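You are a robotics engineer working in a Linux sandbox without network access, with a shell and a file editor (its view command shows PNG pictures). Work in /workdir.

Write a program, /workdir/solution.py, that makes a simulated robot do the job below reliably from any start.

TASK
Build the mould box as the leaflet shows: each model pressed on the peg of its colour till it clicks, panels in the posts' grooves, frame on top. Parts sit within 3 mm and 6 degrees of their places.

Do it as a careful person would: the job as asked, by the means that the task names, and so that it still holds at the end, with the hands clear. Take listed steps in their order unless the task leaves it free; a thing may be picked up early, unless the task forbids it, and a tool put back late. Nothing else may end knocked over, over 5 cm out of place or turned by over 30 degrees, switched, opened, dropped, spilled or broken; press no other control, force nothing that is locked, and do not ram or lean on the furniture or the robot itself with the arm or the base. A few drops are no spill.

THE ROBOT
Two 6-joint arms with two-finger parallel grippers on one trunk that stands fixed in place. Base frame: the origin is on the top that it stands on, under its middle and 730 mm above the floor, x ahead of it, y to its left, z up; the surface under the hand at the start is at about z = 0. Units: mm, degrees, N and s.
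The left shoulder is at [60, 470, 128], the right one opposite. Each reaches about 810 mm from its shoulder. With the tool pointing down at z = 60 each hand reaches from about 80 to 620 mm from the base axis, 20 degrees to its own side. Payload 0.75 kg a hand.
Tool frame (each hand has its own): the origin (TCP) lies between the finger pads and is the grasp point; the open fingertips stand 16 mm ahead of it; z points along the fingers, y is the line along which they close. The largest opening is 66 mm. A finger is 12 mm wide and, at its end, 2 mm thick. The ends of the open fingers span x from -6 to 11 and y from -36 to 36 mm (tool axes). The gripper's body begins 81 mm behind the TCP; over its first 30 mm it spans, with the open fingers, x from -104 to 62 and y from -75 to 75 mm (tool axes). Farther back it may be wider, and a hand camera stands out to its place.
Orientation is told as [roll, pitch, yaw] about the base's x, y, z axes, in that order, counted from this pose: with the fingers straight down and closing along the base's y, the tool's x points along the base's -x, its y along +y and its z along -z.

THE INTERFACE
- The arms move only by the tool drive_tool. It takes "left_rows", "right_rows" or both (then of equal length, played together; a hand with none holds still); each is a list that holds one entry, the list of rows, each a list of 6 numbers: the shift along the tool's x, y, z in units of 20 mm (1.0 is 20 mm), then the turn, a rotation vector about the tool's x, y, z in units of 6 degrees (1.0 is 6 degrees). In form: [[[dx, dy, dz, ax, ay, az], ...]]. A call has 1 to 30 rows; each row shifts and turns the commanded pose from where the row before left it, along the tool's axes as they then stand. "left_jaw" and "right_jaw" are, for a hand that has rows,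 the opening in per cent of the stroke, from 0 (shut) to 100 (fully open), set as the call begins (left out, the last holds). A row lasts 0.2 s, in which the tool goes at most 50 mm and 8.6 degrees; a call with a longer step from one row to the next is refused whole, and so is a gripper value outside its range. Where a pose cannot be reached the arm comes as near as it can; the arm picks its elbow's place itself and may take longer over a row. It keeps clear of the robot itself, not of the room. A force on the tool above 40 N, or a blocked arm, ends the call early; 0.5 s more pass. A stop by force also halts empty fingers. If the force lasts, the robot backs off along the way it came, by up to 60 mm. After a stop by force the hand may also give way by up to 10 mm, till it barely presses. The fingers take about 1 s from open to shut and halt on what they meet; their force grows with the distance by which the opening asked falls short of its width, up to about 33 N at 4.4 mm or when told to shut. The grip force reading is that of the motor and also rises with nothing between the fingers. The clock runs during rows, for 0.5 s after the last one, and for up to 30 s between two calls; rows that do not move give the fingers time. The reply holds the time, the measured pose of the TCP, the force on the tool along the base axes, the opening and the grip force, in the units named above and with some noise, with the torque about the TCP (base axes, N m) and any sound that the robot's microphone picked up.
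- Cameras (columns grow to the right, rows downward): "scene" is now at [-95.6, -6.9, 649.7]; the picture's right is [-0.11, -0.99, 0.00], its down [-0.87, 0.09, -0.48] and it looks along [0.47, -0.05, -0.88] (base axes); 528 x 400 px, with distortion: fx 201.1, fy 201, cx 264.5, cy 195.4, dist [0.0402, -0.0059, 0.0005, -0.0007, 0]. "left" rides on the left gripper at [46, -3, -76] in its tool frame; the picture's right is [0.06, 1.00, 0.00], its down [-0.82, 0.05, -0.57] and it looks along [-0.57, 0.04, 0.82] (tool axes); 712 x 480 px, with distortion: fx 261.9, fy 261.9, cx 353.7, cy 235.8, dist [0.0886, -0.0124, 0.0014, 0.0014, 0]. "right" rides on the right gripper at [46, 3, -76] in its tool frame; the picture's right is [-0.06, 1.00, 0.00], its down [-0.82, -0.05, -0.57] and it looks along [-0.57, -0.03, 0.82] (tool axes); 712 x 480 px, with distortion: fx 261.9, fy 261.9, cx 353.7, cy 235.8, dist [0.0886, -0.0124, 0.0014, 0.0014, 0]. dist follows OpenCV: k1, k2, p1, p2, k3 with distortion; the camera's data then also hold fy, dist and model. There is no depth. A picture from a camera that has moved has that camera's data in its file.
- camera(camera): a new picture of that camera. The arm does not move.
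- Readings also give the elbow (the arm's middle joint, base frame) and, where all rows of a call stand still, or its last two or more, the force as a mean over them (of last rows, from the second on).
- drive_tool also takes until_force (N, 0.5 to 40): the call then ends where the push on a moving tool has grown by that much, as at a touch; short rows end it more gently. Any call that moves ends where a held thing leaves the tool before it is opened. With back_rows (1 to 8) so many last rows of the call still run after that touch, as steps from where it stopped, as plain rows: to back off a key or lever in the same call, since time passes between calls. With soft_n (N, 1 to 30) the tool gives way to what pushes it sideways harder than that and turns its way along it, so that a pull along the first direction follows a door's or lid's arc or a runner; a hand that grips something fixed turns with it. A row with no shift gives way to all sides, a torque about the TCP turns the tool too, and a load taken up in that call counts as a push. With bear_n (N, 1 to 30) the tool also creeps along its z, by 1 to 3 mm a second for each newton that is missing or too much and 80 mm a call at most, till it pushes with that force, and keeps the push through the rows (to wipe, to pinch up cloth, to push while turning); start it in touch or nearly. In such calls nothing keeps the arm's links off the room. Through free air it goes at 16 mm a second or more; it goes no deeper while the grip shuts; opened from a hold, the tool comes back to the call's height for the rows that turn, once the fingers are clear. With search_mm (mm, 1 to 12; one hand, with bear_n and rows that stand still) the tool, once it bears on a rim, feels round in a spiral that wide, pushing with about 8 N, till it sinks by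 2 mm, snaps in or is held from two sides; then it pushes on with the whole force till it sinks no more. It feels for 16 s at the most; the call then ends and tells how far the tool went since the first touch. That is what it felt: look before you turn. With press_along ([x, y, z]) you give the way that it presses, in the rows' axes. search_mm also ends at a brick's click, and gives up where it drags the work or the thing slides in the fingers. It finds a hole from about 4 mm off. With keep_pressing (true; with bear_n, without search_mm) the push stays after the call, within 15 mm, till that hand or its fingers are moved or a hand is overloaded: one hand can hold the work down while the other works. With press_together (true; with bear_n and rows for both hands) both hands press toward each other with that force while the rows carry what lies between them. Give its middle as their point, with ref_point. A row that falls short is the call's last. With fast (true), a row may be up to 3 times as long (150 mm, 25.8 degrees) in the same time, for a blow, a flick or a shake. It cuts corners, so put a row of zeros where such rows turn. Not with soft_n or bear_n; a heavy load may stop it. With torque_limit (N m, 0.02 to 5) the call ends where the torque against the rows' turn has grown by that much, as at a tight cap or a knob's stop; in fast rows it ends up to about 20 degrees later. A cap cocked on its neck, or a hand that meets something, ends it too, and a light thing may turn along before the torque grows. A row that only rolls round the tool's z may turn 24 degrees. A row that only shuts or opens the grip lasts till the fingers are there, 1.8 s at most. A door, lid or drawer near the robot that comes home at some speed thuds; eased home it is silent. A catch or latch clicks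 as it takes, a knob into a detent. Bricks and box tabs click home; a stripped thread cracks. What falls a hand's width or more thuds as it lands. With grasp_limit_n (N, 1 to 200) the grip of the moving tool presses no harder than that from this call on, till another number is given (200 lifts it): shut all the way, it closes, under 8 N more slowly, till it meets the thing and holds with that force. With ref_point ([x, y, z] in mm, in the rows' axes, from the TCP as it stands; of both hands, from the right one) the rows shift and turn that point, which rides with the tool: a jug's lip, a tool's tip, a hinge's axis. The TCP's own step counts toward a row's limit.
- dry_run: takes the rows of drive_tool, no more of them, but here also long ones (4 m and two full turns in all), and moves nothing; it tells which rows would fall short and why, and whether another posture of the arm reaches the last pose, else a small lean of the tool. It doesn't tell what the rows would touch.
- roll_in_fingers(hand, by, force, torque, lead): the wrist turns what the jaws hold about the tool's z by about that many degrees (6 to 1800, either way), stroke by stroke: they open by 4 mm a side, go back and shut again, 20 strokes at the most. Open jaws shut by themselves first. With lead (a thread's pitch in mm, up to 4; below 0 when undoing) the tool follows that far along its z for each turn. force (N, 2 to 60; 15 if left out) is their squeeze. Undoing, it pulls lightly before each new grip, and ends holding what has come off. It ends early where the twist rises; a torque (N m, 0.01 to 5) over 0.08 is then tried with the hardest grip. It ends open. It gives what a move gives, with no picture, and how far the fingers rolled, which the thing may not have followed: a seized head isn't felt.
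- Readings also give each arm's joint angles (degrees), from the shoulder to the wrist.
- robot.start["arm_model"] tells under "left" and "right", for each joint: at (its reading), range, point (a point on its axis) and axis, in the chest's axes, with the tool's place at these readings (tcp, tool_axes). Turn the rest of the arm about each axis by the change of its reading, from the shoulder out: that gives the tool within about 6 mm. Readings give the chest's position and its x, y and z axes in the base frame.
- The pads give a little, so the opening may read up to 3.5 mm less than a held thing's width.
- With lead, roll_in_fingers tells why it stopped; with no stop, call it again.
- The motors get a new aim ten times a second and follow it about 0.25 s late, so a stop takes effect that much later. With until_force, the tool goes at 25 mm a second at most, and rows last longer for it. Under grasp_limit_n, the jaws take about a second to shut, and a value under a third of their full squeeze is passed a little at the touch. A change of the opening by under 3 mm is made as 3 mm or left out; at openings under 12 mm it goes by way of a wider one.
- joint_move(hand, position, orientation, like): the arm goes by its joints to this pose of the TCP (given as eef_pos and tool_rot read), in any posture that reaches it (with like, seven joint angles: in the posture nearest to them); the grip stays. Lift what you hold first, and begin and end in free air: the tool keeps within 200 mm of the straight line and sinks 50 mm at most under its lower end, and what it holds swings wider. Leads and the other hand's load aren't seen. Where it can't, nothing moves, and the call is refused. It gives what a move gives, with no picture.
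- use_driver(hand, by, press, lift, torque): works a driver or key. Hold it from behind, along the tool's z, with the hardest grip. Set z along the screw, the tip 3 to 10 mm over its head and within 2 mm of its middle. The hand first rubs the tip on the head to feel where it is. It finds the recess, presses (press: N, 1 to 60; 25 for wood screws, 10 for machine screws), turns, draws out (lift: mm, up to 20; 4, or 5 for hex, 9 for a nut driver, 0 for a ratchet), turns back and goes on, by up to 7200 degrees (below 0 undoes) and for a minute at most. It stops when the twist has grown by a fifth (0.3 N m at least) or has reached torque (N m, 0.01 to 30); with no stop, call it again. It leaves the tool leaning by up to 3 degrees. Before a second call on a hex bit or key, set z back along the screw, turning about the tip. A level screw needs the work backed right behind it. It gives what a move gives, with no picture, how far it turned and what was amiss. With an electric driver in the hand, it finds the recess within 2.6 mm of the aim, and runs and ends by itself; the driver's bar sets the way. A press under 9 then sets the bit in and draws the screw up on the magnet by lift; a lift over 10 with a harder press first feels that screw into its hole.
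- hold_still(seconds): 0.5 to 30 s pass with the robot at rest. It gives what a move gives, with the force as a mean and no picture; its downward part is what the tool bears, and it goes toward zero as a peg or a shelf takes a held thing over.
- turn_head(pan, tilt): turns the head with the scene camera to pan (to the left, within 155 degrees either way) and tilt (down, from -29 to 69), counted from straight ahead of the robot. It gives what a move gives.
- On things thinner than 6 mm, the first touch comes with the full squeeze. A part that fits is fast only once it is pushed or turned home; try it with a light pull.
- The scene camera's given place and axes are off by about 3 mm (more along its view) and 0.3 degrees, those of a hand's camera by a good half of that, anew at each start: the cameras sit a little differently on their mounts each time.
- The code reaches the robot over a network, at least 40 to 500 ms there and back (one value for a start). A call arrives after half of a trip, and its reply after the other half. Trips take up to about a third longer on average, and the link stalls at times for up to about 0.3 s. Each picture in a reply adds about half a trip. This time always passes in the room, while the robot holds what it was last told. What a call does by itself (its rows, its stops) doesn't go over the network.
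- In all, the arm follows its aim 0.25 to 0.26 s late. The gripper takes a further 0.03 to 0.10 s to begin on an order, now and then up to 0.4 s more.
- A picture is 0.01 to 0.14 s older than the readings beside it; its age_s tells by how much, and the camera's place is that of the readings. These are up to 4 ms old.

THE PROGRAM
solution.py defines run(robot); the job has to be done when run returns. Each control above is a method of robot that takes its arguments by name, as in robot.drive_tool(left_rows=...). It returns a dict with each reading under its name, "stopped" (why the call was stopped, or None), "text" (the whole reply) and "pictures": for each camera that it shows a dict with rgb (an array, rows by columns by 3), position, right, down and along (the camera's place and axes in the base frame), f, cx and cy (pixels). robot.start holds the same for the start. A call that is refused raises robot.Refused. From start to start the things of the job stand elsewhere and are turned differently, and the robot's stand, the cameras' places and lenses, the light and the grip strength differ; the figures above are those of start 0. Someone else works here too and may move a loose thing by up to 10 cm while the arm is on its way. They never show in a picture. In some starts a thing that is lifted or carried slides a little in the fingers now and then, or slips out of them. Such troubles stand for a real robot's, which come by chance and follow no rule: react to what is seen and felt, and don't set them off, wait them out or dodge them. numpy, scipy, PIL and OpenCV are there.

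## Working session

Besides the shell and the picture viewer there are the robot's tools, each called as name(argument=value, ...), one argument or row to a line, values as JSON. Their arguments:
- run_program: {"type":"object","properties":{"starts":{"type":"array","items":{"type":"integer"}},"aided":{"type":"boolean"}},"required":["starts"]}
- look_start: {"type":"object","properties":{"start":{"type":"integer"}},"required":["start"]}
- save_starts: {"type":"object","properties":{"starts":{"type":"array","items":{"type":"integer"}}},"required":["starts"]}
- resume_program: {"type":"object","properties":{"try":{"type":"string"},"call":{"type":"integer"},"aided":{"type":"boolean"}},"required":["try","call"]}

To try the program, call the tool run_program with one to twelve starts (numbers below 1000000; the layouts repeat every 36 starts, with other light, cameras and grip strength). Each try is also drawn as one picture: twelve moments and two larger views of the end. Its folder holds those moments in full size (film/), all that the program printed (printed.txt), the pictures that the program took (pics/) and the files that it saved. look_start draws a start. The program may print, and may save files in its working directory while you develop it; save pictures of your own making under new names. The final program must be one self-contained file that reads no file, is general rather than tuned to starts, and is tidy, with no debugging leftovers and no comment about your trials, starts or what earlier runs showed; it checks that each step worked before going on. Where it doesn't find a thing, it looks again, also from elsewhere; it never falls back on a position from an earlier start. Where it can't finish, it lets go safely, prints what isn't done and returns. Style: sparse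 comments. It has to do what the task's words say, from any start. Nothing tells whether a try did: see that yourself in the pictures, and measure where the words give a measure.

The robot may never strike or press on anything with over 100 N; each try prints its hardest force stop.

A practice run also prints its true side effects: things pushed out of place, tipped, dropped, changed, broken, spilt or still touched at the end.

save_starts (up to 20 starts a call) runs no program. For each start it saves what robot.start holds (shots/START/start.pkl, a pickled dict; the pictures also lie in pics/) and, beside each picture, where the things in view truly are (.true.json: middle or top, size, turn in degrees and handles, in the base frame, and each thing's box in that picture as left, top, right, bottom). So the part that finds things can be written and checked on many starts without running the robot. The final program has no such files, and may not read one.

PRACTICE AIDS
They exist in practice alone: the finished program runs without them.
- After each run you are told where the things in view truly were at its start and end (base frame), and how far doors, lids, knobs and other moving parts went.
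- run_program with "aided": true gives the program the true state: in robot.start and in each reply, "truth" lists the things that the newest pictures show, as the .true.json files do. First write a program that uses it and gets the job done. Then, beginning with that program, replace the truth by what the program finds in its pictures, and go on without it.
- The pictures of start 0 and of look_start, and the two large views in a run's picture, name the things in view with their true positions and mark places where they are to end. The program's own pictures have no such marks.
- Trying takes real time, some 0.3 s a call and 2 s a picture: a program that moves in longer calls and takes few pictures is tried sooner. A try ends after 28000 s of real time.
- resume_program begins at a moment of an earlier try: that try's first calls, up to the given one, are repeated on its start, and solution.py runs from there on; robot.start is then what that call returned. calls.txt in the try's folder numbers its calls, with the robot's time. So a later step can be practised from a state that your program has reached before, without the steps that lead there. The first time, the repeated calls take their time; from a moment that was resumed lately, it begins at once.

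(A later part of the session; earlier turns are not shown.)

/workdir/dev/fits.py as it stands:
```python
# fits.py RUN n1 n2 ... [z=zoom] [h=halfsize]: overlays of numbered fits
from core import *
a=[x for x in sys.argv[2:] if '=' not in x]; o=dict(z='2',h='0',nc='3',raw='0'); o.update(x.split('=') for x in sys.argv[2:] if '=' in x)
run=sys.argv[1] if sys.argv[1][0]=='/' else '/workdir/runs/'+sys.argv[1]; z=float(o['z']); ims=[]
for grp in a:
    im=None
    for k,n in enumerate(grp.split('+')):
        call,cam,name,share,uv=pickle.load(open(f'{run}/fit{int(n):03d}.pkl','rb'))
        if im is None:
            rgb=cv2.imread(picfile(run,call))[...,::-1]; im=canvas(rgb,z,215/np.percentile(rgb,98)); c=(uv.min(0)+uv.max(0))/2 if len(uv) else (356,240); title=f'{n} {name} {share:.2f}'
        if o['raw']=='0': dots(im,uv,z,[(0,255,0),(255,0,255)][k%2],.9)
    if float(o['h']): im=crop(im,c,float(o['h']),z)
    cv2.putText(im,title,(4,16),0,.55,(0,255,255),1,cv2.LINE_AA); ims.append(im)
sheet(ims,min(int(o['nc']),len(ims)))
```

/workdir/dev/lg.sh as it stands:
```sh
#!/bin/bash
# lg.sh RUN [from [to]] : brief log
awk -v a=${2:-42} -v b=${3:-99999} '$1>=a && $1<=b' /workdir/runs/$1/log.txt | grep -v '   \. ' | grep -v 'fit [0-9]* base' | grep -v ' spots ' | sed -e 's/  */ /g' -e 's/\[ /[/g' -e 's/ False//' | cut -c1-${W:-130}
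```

run_program(
  starts=[16,18,19,20,23,25,26,27,28,30,31,32],
  aided=true,
)

```text
start 16: the program ran to its end; ended at 2038 s after 908 calls; force stops 0; side effects: none; picture: runs/025_start16/film.png
truly, at the start (base frame, mm): mould base middle [310.0, -16.0, 12.0], turned -80.0 degrees; corner post middle [435.0, -57.0, 36.0], turned -92.0 degrees; corner post middle [254.0, 159.0, 36.0], turned 30.0 degrees; corner post middle [40.0, 189.0, 36.0], turned 26.0 degrees; corner post middle [288.0, 298.0, 36.0], turned -144.0 degrees; short side panel middle [312.0, 198.0, 34.0], turned -105.0 degrees; short side panel middle [346.0, 189.0, 34.0], turned -105.0 degrees; long side panel middle [381.0, 180.0, 34.0], turned -105.0 degrees; long side panel middle [416.0, 170.0, 34.0], turned -105.0 degrees; tie frame middle [342.0, -294.0, 6.0], turned -96.0 degrees; model buoy middle [222.0, -401.0, 13.0], turned -73.0 degrees; model cask middle [180.0, -195.0, 11.0], turned -69.0 degrees; model capstan middle [233.0, -179.0, 12.0], turned -136.0 degrees; slotted block middle [364.0, 184.0, 11.0], turned -105.0 degrees; mould box leaflet middle [598.0, -88.0, 133.0], turned -87.0 degrees; silicone tub middle [650.0, -370.0, 65.0], turned -90.0 degrees
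truly, at the end (base frame, mm): mould base middle [311.0, -16.0, 12.0], turned -79.0 degrees; corner post middle [271.0, -94.0, 43.0], turned -169.0 degrees; corner post middle [378.0, -74.0, 43.0], turned -79.0 degrees; corner post middle [246.0, 43.0, 42.0], turned 101.0 degrees; corner post middle [350.0, 63.0, 42.0], turned 11.0 degrees; short side panel middle [298.0, 53.0, 42.0], turned -169.0 degrees; short side panel middle [329.0, -81.0, 48.0], turned -172.0 degrees; long side panel middle [258.0, -25.0, 42.0], turned -80.0 degrees; long side panel middle [364.0, -5.0, 42.0], turned 101.0 degrees; tie frame middle [133.0, -200.0, 6.0], turned -89.0 degrees; model buoy middle [304.0, 22.0, 36.0], turned -52.0 degrees; model cask middle [311.0, -16.0, 34.0], turned 163.0 degrees; model capstan middle [318.0, -53.0, 34.0], turned -64.0 degrees; lamp mast middle [335.0, 490.0, 27.0], turned -90.0 degrees; tug funnel middle [320.0, 565.0, 20.0], turned -90.0 degrees; wheelhouse roof middle [245.0, 475.0, 9.0], turned -100.0 degrees
the short panel won't go into its place
the base isn't where it was
the frame won't go into its place
the frame won't go into its place
the frame won't go into its place
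the frame won't go into its place
the frame won't go into its place
Not done: frame
calls 908 sim 2037.5 real 3082 cpu 133

start 18: the program ran to its end; ended at 832 s after 353 calls; force stops 0; side effects: none; picture: runs/025_start18/film.png
truly, at the start (base frame, mm): mould base middle [346.0, 17.0, 12.0], turned -106.0 degrees; corner post middle [388.0, 324.0, 36.0], turned 67.0 degrees; corner post middle [110.0, -42.0, 36.0], turned -67.0 degrees; corner post middle [52.0, 123.0, 36.0], turned -70.0 degrees; corner post middle [401.0, 375.0, 36.0], turned 125.0 degrees; short side panel middle [191.0, 218.0, 34.0], turned -66.0 degrees; short side panel middle [224.0, 232.0, 34.0], turned -66.0 degrees; long side panel middle [257.0, 247.0, 34.0], turned -66.0 degrees; long side panel middle [289.0, 262.0, 34.0], turned -66.0 degrees; tie frame middle [329.0, -366.0, 6.0], turned 38.0 degrees; model buoy middle [-17.0, -249.0, 13.0], turned -169.0 degrees; model cask middle [217.0, -160.0, 11.0], turned -69.0 degrees; model capstan middle [339.0, -219.0, 12.0], turned 5.0 degrees; mould box leaflet middle [566.0, -1.0, 133.0], turned -90.0 degrees; slotted block middle [240.0, 240.0, 11.0], turned -66.0 degrees; silicone tub middle [600.0, -320.0, 65.0], turned -90.0 degrees
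truly, at the end (base frame, mm): mould base middle [346.0, 16.0, 12.0], turned -106.0 degrees; corner post middle [414.0, 70.0, 42.0], turned -16.0 degrees; corner post middle [375.0, -65.0, 42.0], turned -106.0 degrees; corner post middle [278.0, -38.0, 42.0], turned 164.0 degrees; corner post middle [317.0, 97.0, 42.0], turned 74.0 degrees; short side panel middle [326.0, -52.0, 42.0], turned -16.0 degrees; short side panel middle [366.0, 84.0, 42.0], turned 164.0 degrees; long side panel middle [394.0, 2.0, 42.0], turned -106.0 degrees; long side panel middle [298.0, 30.0, 42.0], turned -107.0 degrees; tie frame middle [346.0, 16.0, 74.0], turned -106.0 degrees; model buoy middle [356.0, 53.0, 36.0], turned -106.0 degrees; model cask middle [346.0, 16.0, 34.0], turned -89.0 degrees; model capstan middle [336.0, -20.0, 34.0], turned -45.0 degrees; lamp mast middle [285.0, 540.0, 27.0], turned -90.0 degrees; anchor windlass middle [365.0, 535.0, 12.0], turned -104.0 degrees; wheelhouse roof middle [195.0, 525.0, 9.0], turned -100.0 degrees
The mould box is built.
calls 353 sim 831.5 real 1048 cpu 71

start 19: the program ran to its end; ended at 1029 s after 442 calls; force stops 0; side effects: none; picture: runs/025_start19/film.png
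truly, at the start (base frame, mm): mould base middle [375.0, -16.0, 12.0], turned -137.0 degrees; corner post middle [258.0, 356.0, 36.0], turned 61.0 degrees; corner post middle [117.0, 191.0, 36.0], turned 148.0 degrees; corner post middle [483.0, 225.0, 36.0], turned 25.0 degrees; corner post middle [106.0, 306.0, 36.0], turned -118.0 degrees; short side panel middle [275.0, 194.0, 34.0], turned -83.0 degrees; short side panel middle [310.0, 198.0, 34.0], turned -83.0 degrees; long side panel middle [346.0, 202.0, 34.0], turned -83.0 degrees; long side panel middle [382.0, 206.0, 34.0], turned -83.0 degrees; tie frame middle [403.0, -309.0, 6.0], turned 84.0 degrees; model buoy middle [208.0, -63.0, 13.0], turned -8.0 degrees; model cask middle [113.0, -52.0, 11.0], turned 48.0 degrees; model capstan middle [117.0, -256.0, 12.0], turned 15.0 degrees; slotted block middle [328.0, 200.0, 11.0], turned -83.0 degrees; mould box leaflet middle [620.0, -29.0, 133.0], turned -91.0 degrees; silicone tub middle [650.0, -320.0, 65.0], turned -90.0 degrees
truly, at the end (base frame, mm): mould base middle [375.0, -16.0, 12.0], turned -137.0 degrees; corner post middle [393.0, 68.0, 42.0], turned 43.0 degrees; corner post middle [358.0, -100.0, 42.0], turned -137.0 degrees; corner post middle [460.0, -5.0, 42.0], turned -47.0 degrees; corner post middle [289.0, -26.0, 42.0], turned 133.0 degrees; short side panel middle [324.0, -63.0, 42.0], turned 133.0 degrees; short side panel middle [427.0, 32.0, 42.0], turned -47.0 degrees; long side panel middle [409.0, -52.0, 42.0], turned -137.0 degrees; long side panel middle [341.0, 21.0, 42.0], turned -138.0 degrees; tie frame middle [375.0, -16.0, 74.0], turned -137.0 degrees; model buoy middle [403.0, 10.0, 36.0], turned 85.0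 degrees; model cask middle [375.0, -16.0, 34.0], turned -175.0 degrees; model capstan middle [347.0, -42.0, 34.0], turned -177.0 degrees; lamp mast middle [335.0, 540.0, 27.0], turned -90.0 degrees; wheelhouse roof middle [245.0, 525.0, 9.0], turned -100.0 degrees; tug funnel middle [320.0, 615.0, 20.0], turned -90.0 degrees
the buoy sits badly in the fingers
The mould box is built.
calls 442 sim 1028.7 real 1252 cpu 80

start 20: the program ran to its end; ended at 1074 s after 400 calls; force stops 0; side effects: none; picture: runs/025_start20/film.png
truly, at the start (base frame, mm): mould base middle [373.0, -89.0, 12.0], turned 67.0 degrees; corner post middle [260.0, 82.0, 36.0], turned -69.0 degrees; corner post middle [207.0, -58.0, 36.0], turned -112.0 degrees; corner post middle [196.0, 119.0, 36.0], turned -165.0 degrees; corner post middle [308.0, 111.0, 36.0], turned 12.0 degrees; short side panel middle [298.0, 191.0, 34.0], turned -89.0 degrees; short side panel middle [334.0, 192.0, 34.0], turned -89.0 degrees; long side panel middle [370.0, 192.0, 34.0], turned -89.0 degrees; long side panel middle [406.0, 193.0, 34.0], turned -89.0 degrees; tie frame middle [362.0, -370.0, 6.0], turned 48.0 degrees; model buoy middle [213.0, -431.0, 13.0], turned -67.0 degrees; model cask middle [123.0, -76.0, 11.0], turned -145.0 degrees; model capstan middle [143.0, -200.0, 12.0], turned -53.0 degrees; slotted block middle [352.0, 192.0, 11.0], turned -89.0 degrees; mould box leaflet middle [601.0, -63.0, 133.0], turned -92.0 degrees; silicone tub middle [650.0, -370.0, 65.0], turned -90.0 degrees
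truly, at the end (base frame, mm): mould base middle [373.0, -89.0, 12.0], turned 68.0 degrees; corner post middle [299.0, -134.0, 42.0], turned 158.0 degrees; corner post middle [446.0, -43.0, 42.0], turned -22.0 degrees; corner post middle [354.0, -5.0, 42.0], turned 68.0 degrees; corner post middle [392.0, -173.0, 42.0], turned -113.0 degrees; short side panel middle [345.0, -153.0, 42.0], turned -22.0 degrees; short side panel middle [400.0, -25.0, 42.0], turned -23.0 degrees; long side panel middle [419.0, -108.0, 42.0], turned 67.0 degrees; long side panel middle [326.0, -69.0, 42.0], turned 67.0 degrees; tie frame middle [373.0, -89.0, 74.0], turned -113.0 degrees; model buoy middle [358.0, -124.0, 36.0], turned -95.0 degrees; model cask middle [373.0, -89.0, 34.0], turned 144.0 degrees; model capstan middle [387.0, -54.0, 34.0], turned -114.0 degrees; lamp mast middle [335.0, 490.0, 27.0], turned -90.0 degrees; tug funnel middle [320.0, 565.0, 20.0], turned -90.0 degrees; wheelhouse roof middle [245.0, 475.0, 9.0], turned -100.0 degrees
The mould box is built.
calls 400 sim 1073.9 real 1221 cpu 85

start 23: the program ran to its end; ended at 972 s after 399 calls; force stops 0; side effects: none; picture: runs/025_start23/film.png
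truly, at the start (base frame, mm): mould base middle [180.0, 30.0, 12.0], turned -92.0 degrees; corner post middle [186.0, 217.0, 36.0], turned 59.0 degrees; corner post middle [363.0, 16.0, 36.0], turned 2.0 degrees; corner post middle [66.0, 217.0, 36.0], turned -167.0 degrees; corner post middle [181.0, 371.0, 36.0], turned 125.0 degrees; short side panel middle [289.0, 202.0, 34.0], turned -62.0 degrees; short side panel middle [321.0, 218.0, 34.0], turned -62.0 degrees; long side panel middle [353.0, 235.0, 34.0], turned -62.0 degrees; long side panel middle [385.0, 252.0, 34.0], turned -62.0 degrees; tie frame middle [292.0, -319.0, 6.0], turned 7.0 degrees; model buoy middle [370.0, -47.0, 13.0], turned -59.0 degrees; model cask middle [115.0, -176.0, 11.0], turned 82.0 degrees; model capstan middle [262.0, -217.0, 12.0], turned -171.0 degrees; slotted block middle [337.0, 227.0, 11.0], turned -62.0 degrees; mould box leaflet middle [553.0, -45.0, 133.0], turned -89.0 degrees; silicone tub middle [600.0, -320.0, 65.0], turned -90.0 degrees
truly, at the end (base frame, mm): mould base middle [179.0, 29.0, 12.0], turned -92.0 degrees; corner post middle [232.0, 98.0, 42.0], turned -2.0 degrees; corner post middle [227.0, -42.0, 42.0], turned -92.0 degrees; corner post middle [127.0, -39.0, 42.0], turned 179.0 degrees; corner post middle [132.0, 101.0, 42.0], turned 88.0 degrees; short side panel middle [177.0, -41.0, 42.0], turned -2.0 degrees; short side panel middle [182.0, 100.0, 42.0], turned 178.0 degrees; long side panel middle [230.0, 28.0, 42.0], turned -92.0 degrees; long side panel middle [129.0, 31.0, 42.0], turned -92.0 degrees; tie frame middle [180.0, 29.0, 74.0], turned 88.0 degrees; model buoy middle [181.0, 67.0, 36.0], turned -117.0 degrees; model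 cask middle [179.0, 29.0, 34.0], turned -97.0 degrees; model capstan middle [178.0, -9.0, 34.0], turned -47.0 degrees; lamp mast middle [285.0, 540.0, 27.0], turned -90.0 degrees; anchor windlass middle [365.0, 535.0, 12.0], turned -104.0 degrees; tug funnel middle [340.0, 610.0, 20.0], turned -90.0 degrees
the buoy sits badly in the fingers
the buoy doesn't lie as it did
The mould box is built.
calls 399 sim 971.8 real 1176 cpu 98

start 25: the program ran to its end; ended at 783 s after 324 calls; force stops 0; side effects: none; picture: runs/025_start25/film.png
truly, at the start (base frame, mm): mould base middle [342.0, -31.0, 12.0], turned -81.0 degrees; corner post middle [122.0, 307.0, 36.0], turned 43.0 degrees; corner post middle [434.0, 221.0, 36.0], turned -31.0 degrees; corner post middle [375.0, 252.0, 36.0], turned 70.0 degrees; corner post middle [168.0, 14.0, 36.0], turned -102.0 degrees; short side panel middle [216.0, 160.0, 34.0], turned -90.0 degrees; short side panel middle [252.0, 160.0, 34.0], turned -90.0 degrees; long side panel middle [288.0, 159.0, 34.0], turned -90.0 degrees; long side panel middle [324.0, 159.0, 34.0], turned -90.0 degrees; tie frame middle [427.0, -416.0, 6.0], turned 126.0 degrees; model buoy middle [263.0, -275.0, 13.0], turned -162.0 degrees; model cask middle [203.0, -206.0, 11.0], turned 57.0 degrees; model capstan middle [162.0, -136.0, 12.0], turned -36.0 degrees; slotted block middle [270.0, 159.0, 11.0], turned -90.0 degrees; silicone tub middle [650.0, -370.0, 65.0], turned -90.0 degrees; mould box leaflet middle [618.0, -52.0, 133.0], turned -89.0 degrees
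truly, at the end (base frame, mm): mould base middle [342.0, -31.0, 12.0], turned -81.0 degrees; corner post middle [281.0, 31.0, 42.0], turned 99.0 degrees; corner post middle [304.0, -108.0, 42.0], turned -170.0 degrees; corner post middle [380.0, 47.0, 42.0], turned 9.0 degrees; corner post middle [403.0, -91.0, 42.0], turned -81.0 degrees; short side panel middle [353.0, -99.0, 42.0], turned -171.0 degrees; short side panel middle [331.0, 39.0, 42.0], turned -171.0 degrees; long side panel middle [391.0, -22.0, 42.0], turned -80.0 degrees; long side panel middle [293.0, -38.0, 42.0], turned 99.0 degrees; tie frame middle [342.0, -30.0, 74.0], turned 99.0 degrees; model buoy middle [336.0, 7.0, 36.0], turned -88.0 degrees; model cask middle [342.0, -31.0, 34.0], turned 173.0 degrees; model capstan middle [348.0, -68.0, 34.0], turned -36.0 degrees; lamp mast middle [335.0, 490.0, 27.0], turned -90.0 degrees; tug funnel middle [320.0, 565.0, 20.0], turned -90.0 degrees; wheelhouse roof middle [245.0, 475.0, 9.0], turned -100.0 degrees
The mould box is built.
calls 324 sim 783.0 real 971 cpu 63

start 26: the program ran to its end; ended at 1409 s after 501 calls; force stops 0; side effects: none; picture: runs/025_start26/film.png
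truly, at the start (base frame, mm): mould base middle [312.0, -36.0, 12.0], turned -88.0 degrees; corner post middle [276.0, -240.0, 36.0], turned 129.0 degrees; corner post middle [456.0, 72.0, 36.0], turned -28.0 degrees; corner post middle [189.0, -75.0, 36.0], turned -54.0 degrees; corner post middle [432.0, 304.0, 36.0], turned -90.0 degrees; short side panel middle [353.0, 189.0, 34.0], turned -90.0 degrees; short side panel middle [389.0, 189.0, 34.0], turned -90.0 degrees; long side panel middle [425.0, 189.0, 34.0], turned -90.0 degrees; long side panel middle [461.0, 189.0, 34.0], turned -90.0 degrees; tie frame middle [376.0, -380.0, 6.0], turned -62.0 degrees; model buoy middle [189.0, -192.0, 13.0], turned -94.0 degrees; model cask middle [437.0, -52.0, 11.0], turned -69.0 degrees; model capstan middle [135.0, -85.0, 12.0], turned 145.0 degrees; slotted block middle [407.0, 189.0, 11.0], turned -90.0 degrees; mould box leaflet middle [598.0, -81.0, 133.0], turned -92.0 degrees; model paint pot middle [662.0, 306.0, 24.0], turned -78.0 degrees
truly, at the end (base frame, mm): mould base middle [312.0, -36.0, 12.0], turned -88.0 degrees; corner post middle [265.0, -108.0, 42.0], turned -178.0 degrees; corner post middle [259.0, 32.0, 42.0], turned 92.0 degrees; corner post middle [365.0, -104.0, 42.0], turned -88.0 degrees; corner post middle [359.0, 36.0, 42.0], turned 2.0 degrees; short side panel middle [309.0, 34.0, 42.0], turned -178.0 degrees; short side panel middle [273.0, -632.0, 43.0], turned 102.0 degrees; long side panel middle [262.0, -39.0, 42.0], turned -87.0 degrees; long side panel middle [362.0, -34.0, 42.0], turned 93.0 degrees; tie frame middle [376.0, -380.0, 6.0], turned -62.0 degrees; model buoy middle [311.0, 2.0, 36.0], turned -88.0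 degrees; model cask middle [312.0, -36.0, 34.0], turned 167.0 degrees; model capstan middle [314.0, -74.0, 34.0], turned -38.0 degrees; lamp mast middle [335.0, 490.0, 27.0], turned -90.0 degrees; wheelhouse roof middle [245.0, 475.0, 9.0], turned -100.0 degrees; tug funnel middle [320.0, 565.0, 20.0], turned -90.0 degrees
the short panel sits badly in the fingers
the fingers missed the short panel
the short panel slipped out of the fingers
no short panel is in sight
no short panel is in sight
no short panel is in sight
no short panel is in sight
no short panel is in sight
no short panel is in sight
no short panel is in sight
no short panel is in sight
no short panel is in sight
stopped early
calls 501 sim 1408.0 real 1674 cpu 204

start 27: the program ran to its end; ended at 1008 s after 412 calls; force stops 0; side effects: none; picture: runs/025_start27/film.png
truly, at the start (base frame, mm): mould base middle [311.0, -5.0, 12.0], turned 134.0 degrees; corner post middle [140.0, -138.0, 36.0], turned -137.0 degrees; corner post middle [103.0, 18.0, 36.0], turned 62.0 degrees; corner post middle [158.0, 105.0, 36.0], turned -44.0 degrees; corner post middle [270.0, 402.0, 36.0], turned -172.0 degrees; short side panel middle [333.0, 259.0, 34.0], turned -95.0 degrees; short side panel middle [368.0, 256.0, 34.0], turned -95.0 degrees; long side panel middle [404.0, 252.0, 34.0], turned -95.0 degrees; long side panel middle [440.0, 249.0, 34.0], turned -95.0 degrees; tie frame middle [324.0, -240.0, 6.0], turned 150.0 degrees; model buoy middle [67.0, -293.0, 13.0], turned 38.0 degrees; model cask middle [140.0, -225.0, 11.0], turned -85.0 degrees; model capstan middle [224.0, -380.0, 12.0], turned 7.0 degrees; slotted block middle [386.0, 254.0, 11.0], turned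 -95.0 degrees; mould box leaflet middle [567.0, -26.0, 133.0], turned -89.0 degrees; silicone tub middle [600.0, -320.0, 65.0], turned -90.0 degrees
truly, at the end (base frame, mm): mould base middle [311.0, -5.0, 12.0], turned 134.0 degrees; corner post middle [226.0, 10.0, 42.0], turned 135.0 degrees; corner post middle [325.0, -90.0, 42.0], turned -135.0 degrees; corner post middle [396.0, -19.0, 42.0], turned -46.0 degrees; corner post middle [298.0, 80.0, 42.0], turned 44.0 degrees; short side panel middle [262.0, 46.0, 42.0], turned 44.0 degrees; short side panel middle [361.0, -54.0, 42.0], turned -136.0 degrees; long side panel middle [347.0, 31.0, 42.0], turned -45.0 degrees; long side panel middle [275.0, -39.0, 42.0], turned 134.0 degrees; tie frame middle [311.0, -4.0, 74.0], turned -45.0 degrees; model buoy middle [338.0, -32.0, 36.0], turned -47.0 degrees; model cask middle [311.0, -5.0, 34.0], turned -59.0 degrees; model capstan middle [285.0, 22.0, 34.0], turned 164.0 degrees; lamp mast middle [285.0, 540.0, 27.0], turned -90.0 degrees; anchor windlass middle [365.0, 535.0, 12.0], turned -104.0 degrees; wheelhouse roof middle [195.0, 525.0, 9.0], turned -100.0 degrees
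the cask sits badly in the fingers
the post doesn't lie as it did
The mould box is built.
calls 412 sim 1008.3 real 1243 cpu 86

start 28: the program ran to its end; ended at 1008 s after 378 calls; force stops 0; side effects: none; picture: runs/025_start28/film.png
truly, at the start (base frame, mm): mould base middle [219.0, 17.0, 12.0], turned 137.0 degrees; corner post middle [284.0, 435.0, 36.0], turned -72.0 degrees; corner post middle [191.0, 243.0, 36.0], turned -75.0 degrees; corner post middle [61.0, 310.0, 36.0], turned -178.0 degrees; corner post middle [159.0, 287.0, 36.0], turned 150.0 degrees; short side panel middle [295.0, 233.0, 34.0], turned -99.0 degrees; short side panel middle [330.0, 227.0, 34.0], turned -99.0 degrees; long side panel middle [366.0, 222.0, 34.0], turned -99.0 degrees; long side panel middle [402.0, 217.0, 34.0], turned -99.0 degrees; tie frame middle [261.0, -357.0, 6.0], turned -166.0 degrees; model buoy middle [398.0, -115.0, 13.0], turned -141.0 degrees; model cask middle [333.0, -183.0, 11.0], turned 76.0 degrees; model capstan middle [107.0, -213.0, 12.0], turned 129.0 degrees; slotted block middle [348.0, 225.0, 11.0], turned -99.0 degrees; mould box leaflet middle [560.0, 56.0, 133.0], turned -90.0 degrees; silicone tub middle [600.0, -320.0, 65.0], turned -90.0 degrees
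truly, at the end (base frame, mm): mould base middle [219.0, 17.0, 12.0], turned 137.0 degrees; corner post middle [202.0, 101.0, 42.0], turned 47.0 degrees; corner post middle [236.0, -68.0, 42.0], turned -133.0 degrees; corner post middle [304.0, 6.0, 42.0], turned -43.0 degrees; corner post middle [134.0, 28.0, 42.0], turned 136.0 degrees; short side panel middle [270.0, -31.0, 42.0], turned 47.0 degrees; short side panel middle [168.0, 64.0, 42.0], turned 47.0 degrees; long side panel middle [253.0, 53.0, 42.0], turned -43.0 degrees; long side panel middle [185.0, -20.0, 42.0], turned 137.0 degrees; tie frame middle [219.0, 17.0, 74.0], turned -43.0 degrees; model buoy middle [247.0, -9.0, 36.0], turned -29.0 degrees; model cask middle [219.0, 17.0, 34.0], turned -147.0 degrees; model capstan middle [191.0, 43.0, 34.0], turned -26.0 degrees; lamp mast middle [285.0, 540.0, 27.0], turned -90.0 degrees; anchor windlass middle [365.0, 535.0, 12.0], turned -104.0 degrees; wheelhouse roof middle [195.0, 525.0, 9.0], turned -100.0 degrees
The mould box is built.
calls 378 sim 1008.0 real 1172 cpu 70

start 30: the program ran to its end; ended at 980 s after 380 calls; force stops 0; side effects: none; picture: runs/025_start30/film.png
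truly, at the start (base frame, mm): mould base middle [338.0, -119.0, 12.0], turned 178.0 degrees; corner post middle [293.0, -260.0, 36.0], turned -5.0 degrees; corner post middle [492.0, -44.0, 36.0], turned -46.0 degrees; corner post middle [120.0, 249.0, 36.0], turned 76.0 degrees; corner post middle [187.0, -19.0, 36.0], turned 50.0 degrees; short side panel middle [345.0, 62.0, 34.0], turned -93.0 degrees; short side panel middle [381.0, 59.0, 34.0], turned -93.0 degrees; long side panel middle [417.0, 57.0, 34.0], turned -93.0 degrees; long side panel middle [453.0, 55.0, 34.0], turned -93.0 degrees; tie frame middle [257.0, -416.0, 6.0], turned -5.0 degrees; model buoy middle [229.0, -257.0, 13.0], turned -159.0 degrees; model cask middle [393.0, -391.0, 11.0], turned -67.0 degrees; model capstan middle [457.0, -330.0, 12.0], turned 46.0 degrees; slotted block middle [399.0, 58.0, 11.0], turned -93.0 degrees; mould box leaflet middle [619.0, -160.0, 133.0], turned -90.0 degrees; silicone tub middle [650.0, -470.0, 65.0], turned -90.0 degrees
truly, at the end (base frame, mm): mould base middle [337.0, -118.0, 12.0], turned 178.0 degrees; corner post middle [269.0, -66.0, 42.0], turned 89.0 degrees; corner post middle [266.0, -166.0, 42.0], turned 178.0 degrees; corner post middle [409.0, -70.0, 42.0], turned -2.0 degrees; corner post middle [406.0, -170.0, 42.0], turned -92.0 degrees; short side panel middle [408.0, -120.0, 42.0], turned -92.0 degrees; short side panel middle [268.0, -117.0, 42.0], turned 88.0 degrees; long side panel middle [336.0, -168.0, 42.0], turned -1.0 degrees; tie frame middle [337.0, -119.0, 74.0], turned -2.0 degrees; model buoy middle [375.0, -119.0, 36.0], turned -56.0 degrees; model cask middle [337.0, -118.0, 34.0], turned 178.0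 degrees; model capstan middle [299.0, -117.0, 34.0], turned -138.0 degrees; tug funnel middle [320.0, 465.0, 20.0], turned -90.0 degrees; wheelhouse middle [235.0, 465.0, 15.0], turned -78.0 degrees; tug funnel middle [390.0, 460.0, 20.0], turned -90.0 degrees; lamp mast middle [335.0, 390.0, 27.0], turned -90.0 degrees
The mould box is built.
calls 380 sim 979.5 real 1207 cpu 95

start 31: the program ran to its end; ended at 1033 s after 380 calls; force stops 0; side effects: none; picture: runs/025_start31/film.png
truly, at the start (base frame, mm): mould base middle [386.0, -70.0, 12.0], turned 80.0 degrees; corner post middle [128.0, 109.0, 36.0], turned 119.0 degrees; corner post middle [209.0, 63.0, 36.0], turned 89.0 degrees; corner post middle [204.0, 184.0, 36.0], turned 58.0 degrees; corner post middle [154.0, 297.0, 36.0], turned 173.0 degrees; short side panel middle [350.0, 180.0, 34.0], turned -104.0 degrees; short side panel middle [385.0, 171.0, 34.0], turned -104.0 degrees; long side panel middle [420.0, 162.0, 34.0], turned -104.0 degrees; long side panel middle [455.0, 153.0, 34.0], turned -104.0 degrees; tie frame middle [383.0, -328.0, 6.0], turned -7.0 degrees; model buoy middle [259.0, -88.0, 13.0], turned 71.0 degrees; model cask middle [188.0, -278.0, 11.0], turned -23.0 degrees; model capstan middle [173.0, -113.0, 12.0], turned 46.0 degrees; slotted block middle [403.0, 166.0, 11.0], turned -104.0 degrees; mould box leaflet middle [619.0, -60.0, 133.0], turned -90.0 degrees; silicone tub middle [650.0, -370.0, 65.0], turned -90.0 degrees
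truly, at the end (base frame, mm): mould base middle [385.0, -70.0, 12.0], turned 81.0 degrees; corner post middle [423.0, -148.0, 42.0], turned -99.0 degrees; corner post middle [324.0, -131.0, 42.0], turned 170.0 degrees; corner post middle [446.0, -10.0, 42.0], turned -10.0 degrees; corner post middle [348.0, 7.0, 42.0], turned 81.0 degrees; short side panel middle [397.0, -2.0, 42.0], turned 171.0 degrees; short side panel middle [374.0, -140.0, 42.0], turned 171.0 degrees; long side panel middle [336.0, -62.0, 42.0], turned 80.0 degrees; long side panel middle [434.0, -79.0, 42.0], turned -99.0 degrees; tie frame middle [386.0, -70.0, 74.0], turned 80.0 degrees; model buoy middle [379.0, -108.0, 36.0], turned -72.0 degrees; model cask middle [385.0, -70.0, 34.0], turned -100.0 degrees; model capstan middle [392.0, -33.0, 34.0], turned 141.0 degrees; lamp mast middle [335.0, 490.0, 27.0], turned -90.0 degrees; tug funnel middle [320.0, 565.0, 20.0], turned -90.0 degrees; wheelhouse roof middle [245.0, 475.0, 9.0], turned -100.0 degrees
the frame doesn't lie as it did
the frame slipped out of the fingers
The mould box is built.
calls 380 sim 1032.7 real 1188 cpu 74

start 32: the program ran to its end; ended at 1761 s after 851 calls; force stops 0; side effects: none; picture: runs/025_start32/film.png
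truly, at the start (base frame, mm): mould base middle [331.0, -36.0, 12.0], turned -71.0 degrees; corner post middle [192.0, -57.0, 36.0], turned -159.0 degrees; corner post middle [394.0, 111.0, 36.0], turned 116.0 degrees; corner post middle [49.0, 129.0, 36.0], turned -5.0 degrees; corner post middle [173.0, 187.0, 36.0], turned -80.0 degrees; short side panel middle [271.0, 233.0, 34.0], turned -60.0 degrees; short side panel middle [303.0, 251.0, 34.0], turned -60.0 degrees; long side panel middle [334.0, 269.0, 34.0], turned -60.0 degrees; long side panel middle [365.0, 287.0, 34.0], turned -60.0 degrees; tie frame middle [432.0, -296.0, 6.0], turned -146.0 degrees; model buoy middle [19.0, -268.0, 13.0], turned -58.0 degrees; model cask middle [117.0, 2.0, 11.0], turned -78.0 degrees; model capstan middle [103.0, -149.0, 12.0], turned -43.0 degrees; mould box leaflet middle [555.0, 61.0, 133.0], turned -89.0 degrees; slotted block middle [318.0, 260.0, 11.0], turned -60.0 degrees; silicone tub middle [600.0, -320.0, 65.0], turned -90.0 degrees
truly, at the end (base frame, mm): mould base middle [331.0, -36.0, 12.0], turned -71.0 degrees; corner post middle [406.0, -83.0, 45.0], turned -71.0 degrees; corner post middle [303.0, -119.0, 42.0], turned -161.0 degrees; corner post middle [360.0, 49.0, 45.0], turned 19.0 degrees; corner post middle [258.0, 13.0, 42.0], turned 109.0 degrees; short side panel middle [354.0, -101.0, 50.0], turned 18.0 degrees; short side panel middle [308.0, 31.0, 50.0], turned -159.0 degrees; long side panel middle [383.0, -18.0, 41.0], turned -71.0 degrees; long side panel middle [281.0, -54.0, 42.0], turned -71.0 degrees; tie frame middle [127.0, -160.0, 6.0], turned -89.0 degrees; model buoy middle [318.0, 0.0, 36.0], turned 129.0 degrees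; model cask middle [331.0, -36.0, 34.0], turned 96.0 degrees; model capstan middle [343.0, -72.0, 34.0], turned -55.0 degrees; lamp mast middle [285.0, 540.0, 27.0], turned -90.0 degrees; anchor windlass middle [365.0, 535.0, 12.0], turned -104.0 degrees; wheelhouse roof middle [195.0, 525.0, 9.0], turned -100.0 degrees
the base isn't where it was
the base isn't where it was
the base isn't where it was
the frame won't go into its place
the frame won't go into its place
the frame won't go into its place
the frame won't go into its place
the frame won't go into its place
Not done: frame
calls 851 sim 1761.2 real 2524 cpu 120
```

```bash
cd /workdir && W=150 dev/lg.sh 025_start32 200 440 | grep -E "entered|TROUBLE|seated|plan|centred|levelled|SLID|gripped|offered|hover" | head -70; grep -E "fit [0-9]+ base" runs/025_start32/log.txt | awk '$1>200 && $1<440' | sed -e 's/  */ /g' | awk '{print $1,$4,$6,$7}' | tr '\n' ';'
```

```text
 203 495.6 entered 0 [-0.04 -0.06 1.41 -0.14 -0.18 0.12] [-1.3 3.1 -2.8]
 208 501.4 fit 63 seated post 0.68 928 [310.35 -114.81 3.7 ] [0.41 -1.12 -1.27 -0.18 -0.25 -0.03]
 211 507.6 plan post 0.00 1 2 [404.07 -79.95 6. ] lean 0.29 0.00 None
 220 531.2 gripped 21.20 22 [-1.59 0.83 -1.99 -0.54 -0.35 0.07]
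 226 546.0 hover [1. 1.] [0.88 0.01 0.95 0.07 -0.12 -0.04]
 229 555.2 entered 0 [0.29 1.05 0.4 0.08 -0.13 0.06] [0.7 2.1 -0.1]
 233 559.7 fit 70 seated post 0.80 468 [403.8 -87.12 3.69] [-0.08 0.51 -2.47 -0.52 -0.06 -0.25]
 233 559.7 plan long panel 0.42 -1 0 [286.75 -53.12 16. ] lean 15.00 15.00 None
 242 580.6 gripped 3.80 5 [-0.29 -0.08 0.33 0.26 -0.73 0.04]
 250 598.5 hover -63.50 [-0.25 0.94 1.71 -0.14 0.14 -0.18]
 252 606.6 levelled [-1.73 6.31 46.62 0.01 -0.02 -0.03] [-2.8 6.1 -3. ]
 253 610.9 centred [2.19 0.68 33.7 -0.06 -0.09 0.03] [3.8 -6.7 1.5]
 255 614.3 entered 0 [1.34 2.18 7.62 -0.05 -0.02 0.21] [-0.9 3.4 11.5]
 259 618.8 fit 77 seated long panel 0.96 688 [287.29 -48.7 20.99] [0.94 -0.15 5.63 0.12 0.94 0.4 ]
 263 631.9 fit 79 seated long panel 0.48 380 [286.46 -54.69 14.73] [0.01 -1.06 -0.62 1.39 -1.18 0.32]
 263 631.9 plan long panel 0.44 -1 1 [381.27 -21.86 16. ] lean 15.57 15.00 None
 269 646.6 gripped 3.80 5 [0.89 0.01 0.49 -0.01 0.22 0. ]
 274 660.0 hover -63.50 [-0.43 -0.03 2.68 0.06 0.03 0.07]
 276 668.7 levelled [-0.87 6.54 48.46 -0.14 -0.06 -0.09] [-0.9 1.3 -1.2]
 277 673.0 centred [0.96 0.07 34.9 -0.06 -0.07 -0.16] [-3.7 4.6 -2.9]
 279 676.4 entered 0 [0.82 0.28 0.02 -0.15 -0.03 -0.11] [-4.1 6.2 -2.3]
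 283 680.8 fit 86 seated long panel 0.96 492 [380.34 -14.64 13.72] [-0.01 -0.01 -1.81 -0.18 -0.11 -0.06]
 283 680.8 plan short panel 0.15 -1 0 [309.6 34.29 16. ] lean 0.58 0.00 None
 291 696.2 gripped 3.80 5 [0.68 0.25 -0.78 0.13 0.07 0.21]
 296 710.1 hover 43.50 [0.98 -0.49 1.02 -0.09 -0.07 -0.05]
 298 717.7 levelled [5.64 2.27 43.61 0.06 0.31 -0.17] [-3.8 4.5 -4.3]
 299 721.7 centred [2.04 1.44 33.95 0.07 0.01 0.14] [-0.5 3.3 -1.9]
 301 725.1 entered 0 [3.39 -0.46 9.51 -0.77 -0.71 0.27] [-3.3 8. 3.6]
 305 729.5 fit 93 seated short panel 0.90 566 [308.87 32.92 21.27] [-0.64 -0.75 4.96 0.02 -1.14 0.45]
 305 729.5 plan short panel 6.14 -1 None [352.06 -78.76 238.62] lean 14.81 57.58 92.84
 313 747.0 gripped 3.80 5 [0.79 -0.11 0.38 0.06 -0.06 -0.14]
 318 760.4 fit 97 offered 0.73 668 [16.18 -3.6 22.64] [-4.14 -2.96 -0.33 -0.19 -0.06 0.15]
 321 764.9 gripped 4.00 5 [-0.56 -0.34 -0.47 -0.13 -0.06 0.25]
 323 768.5 plan short panel 0.76 1 1 [357.09 -97.99 68. ] lean 92.54 15.06 None
 327 785.0 !! TROUBLE Lost the base isn't where it was
 331 796.3 plan short panel 0.76 1 1 [357.09 -97.99 16. ] lean 0.32 15.11 None
 336 816.7 hover -43.50 [-0.18 1.06 -0.57 0.06 0.15 0.05]
 338 825.8 levelled [-6.33 -1.59 48.06 0.02 -0.15 0.14] [-3.8 -4. -1.7]
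 339 830.1 centred [-0.57 0.95 34.79 0.01 -0.05 0.14] [2. 5.4 0.8]
 341 833.4 entered 0 [-3.49 1.08 7.04 0.17 0.24 -0.2 ] [-8.2 -8.3 5.5]
 345 837.9 fit 108 seated short panel 0.91 543 [356.33 -102.64 21.67] [-0.48 1.24 5.84 -0.59 -0.3 -0.55]
 348 847.1 !! TROUBLE Lost the base isn't where it was
 353 864.0 !! TROUBLE Lost the base isn't where it was
 356 870.6 plan frame 0.00 1 0 [345.24 -31.82 68. ] lean 0.00 0.00 None
 362 886.5 gripped 13.20 14 [0.23 0.57 0.51 -0.16 0.02 0.18]
 370 903.5 hover [0.16 -0.63 11.44 -0.2 0.32 -0.05]
 375 912.8 entered 0 [2.13 1.39 9.95 0.52 -0.28 0.1 ] [1.1 1.5 3.2]
 381 921.6 hover [0.07 0.56 14.28 0.15 0.11 -0.07]
 386 930.9 entered 1 [0.33 0.3 10.17 0.51 -0.29 -0.05] [-0.3 -1.1 1.5]
 390 937.1 hover [0.57 -1.12 13.24 -0.17 -0.06 0.01]
 395 946.4 entered 2 [1.49 1.19 10.63 0.71 -0.42 0.09] [3. 6.3 6.9]
 400 954.0 hover [-0. 0.88 14.81 -0.03 -0.06 -0.15]
 405 963.5 entered 3 [0.69 2.03 10.56 0.51 -0.35 -0.12] [-0.8 -2.2 -0.4]
 410 971.2 hover [-1.1 -0.54 14.1 0.25 -0.15 0.08]
 415 980.5 entered 4 [0.54 0.62 10.34 0.64 -0.35 -0.02] [4.2 7.6 6.8]
 420 987.8 hover [0.62 -1.16 14.15 -0.05 0.04 -0.04]
 425 997.1 entered 5 [2.21 1.28 9.83 0.58 -0.28 0.3 ] [0.6 1. 3. ]
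 427 1000.4 !! TROUBLE Trouble the frame won't go into its place
 427 1000.4 plan frame 4.83 1 None [130. -160. 0.] lean 1.40 0.52 None
 438 1019.8 plan frame 4.43 1 None [130. -160. 0.] lean 0.22 0.00 None
208 62 0.74 2204;223 66 0.70 2520;225 68 0.75 2836;233 69 0.70 3357;245 74 0.82 1779;259 76 0.62 2695;263 78 0.53 3523;272 83 0.53 1860;283 85 0.63 2943;294 90 0.64 4025;305 92 0.49 4820;327 99 0.42 3415;331 101 0.54 1198;334 105 0.42 3482;345 107 0.47 3909;348 109 0.40 3783;351 111 0.52 1228;353 114 0.34 3836;356 116 0.52 1228;366 121 0.47 2221;378 123 0.53 2038;389 125 0.53 2092;398 127 0.55 1927;408 129 0.56 1961;418 131 0.55 1968;
```

```bash
cd /workdir/dev && python3 fits.py 025_start32 76+77 90 92+93 105 z=1 nc=2; grep -E "fit (7[2-9]|8[0-9]|9[0-3]|10[3-8]) " ../runs/025_start32/log.txt | sed -e 's/  */ /g' | cut -c1-140;  grep calibration ../runs/025_start32/log.txt | sed -e 's/  */ /g' | cut -c1-200 | sed -n '7p;$p'
```

```text
 236 571.2 fit 72 long panel 0.83 630 [364.52 291.78 8.14]
 245 588.6 fit 73 held long panel 0.83 738 [14. 0.68 46.06] [ 0.03 0.54 -0.04] [-0.28 -0.06 0.13] 
 245 588.6 fit 74 base 0.82 1779 [332.84 -30.97 14.85] [-1.3 6.22 -1.15 0.27 0.25 1.2 ]
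 254 610.9 fit 75 held long panel 0.89 718 [14.01 0.69 46.1 ] [0.03 0. 0.04] [-0.02 -0.05 -0.03] 
 259 618.8 fit 76 base 0.62 2695 [333.41 -31.67 15.31] [ 0.57 -0.71 -0.69 0.11 0.09 -0.05]
 259 618.8 fit 77 seated long panel 0.96 688 [287.29 -48.7 20.99] [ 0.94 -0.15 5.63 0.12 0.94 0.4 ]
 263 631.9 fit 78 base 0.53 3523 [333.86 -37.74 15.43] [ 0.45 -6.07 -0.57 0.06 -0.08 -1.2 ]
 263 631.9 fit 79 seated long panel 0.48 380 [286.46 -54.69 14.73] [ 0.01 -1.06 -0.62 1.39 -1.18 0.32]
 266 641.9 fit 80 slotted block 0.84 2297 [317.94 263.58 0.15]
 266 641.9 fit 81 long panel 0.92 648 [333.1 273.06 8.09]
 272 654.1 fit 82 held long panel 0.86 776 [12.1 0.72 46.17] [0.01 0.56 0.02] [-0.34 0.08 0.09] 
 272 654.1 fit 83 base 0.53 1860 [332.39 -31.49 20.13] [-1.46 6.26 4.13 0.17 0.66 1.62]
 278 673.0 fit 84 held long panel 0.91 751 [12.13 0.72 46.23] [ 0.04 -0. 0.06] [-0. -0.02 0.03] 
 283 680.8 fit 85 base 0.63 2943 [333.31 -31.57 15.24] [ 0.92 -0.09 -0.76 0.15 -0.3 -0.34]
 283 680.8 fit 86 seated long panel 0.96 492 [380.34 -14.64 13.72] [-0.01 -0.01 -1.81 -0.18 -0.11 -0.06]
 285 687.1 fit 87 slotted block 0.84 1700 [317.89 263.98 -0.01]
 285 687.1 fit 88 short panel 0.92 469 [302.12 254.96 7.91]
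 294 705.0 fit 89 held short panel 0.92 678 [ 1.73 0.58 48.86] [-0.09 0.5 0.08] [-0.19 0.12 -0.08] 
 294 705.0 fit 90 base 0.64 4025 [332.94 -32.08 14.83] [-0.37 -0.51 -1.17 0.23 -0.25 0.11]
 300 721.7 fit 91 held short panel 0.89 601 [ 1.74 0.57 48.76] [ 0.01 -0.03 -0.1 ] [-0.03 0. 0.09] 
 305 729.5 fit 92 base 0.49 4820 [333.3 -32.16 15.8 ] [ 0.36 -0.08 -0.2 0.36 0.21 -0.05]
 305 729.5 fit 93 seated short panel 0.90 566 [308.87 32.92 21.27] [-0.64 -0.75 4.96 0.02 -1.14 0.45]
 331 796.3 fit 103 frame 0.65 533 [ 440.75 -293.66 0.02]
 334 810.7 fit 104 held short panel 0.71 645 [31.04 -0.36 42.15] [-0.01 0. -0.04] [ 0.01 -0.01 -0.05] 
 334 810.7 fit 105 base 0.42 3482 [334.35 -37.46 15.42] [ 1.05 -5.3 -0.58 -0.19 -0.14 -1.32]
 340 830.1 fit 106 held short panel 0.74 645 [31.05 -0.35 42.14] [ 0.01 0. -0.01] [ 0.02 -0.01 0.06] 
 345 837.9 fit 107 base 0.47 3909 [334.58 -37.5 15.59] [ 0.22 -0.05 -0.41 -0.13 -0.23 -0.03]
 345 837.9 fit 108 seated short panel 0.91 543 [ 356.33 -102.64 21.67] [-0.48 1.24 5.84 -0.59 -0.3 -0.55]
 23 69.8 calibration right base [-0.63 -0.15 -0.09 0.93 -0.03 -2.4 ] [ 0.43 0.52 -1.24 -0.18 0.1 0.04] [0.89 0.35 0.54 1.14 0.68 0.79 0.92] [[334.08 -37.42 15.56], [ 433.59 -296.85 0.43]]
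 41 127.6 calibration left slotted block [ 0.01 0.28 -0.31 -2.38 1.31 -0.12] [ 0.45 0.17 -1.8 -0. -0.13 -0.11] [1.3 1.25 1.15 1.74 1.22 0.79 1.65] [[317.37 263.79 0.07], [332.69 -31.44 15.48]]
```

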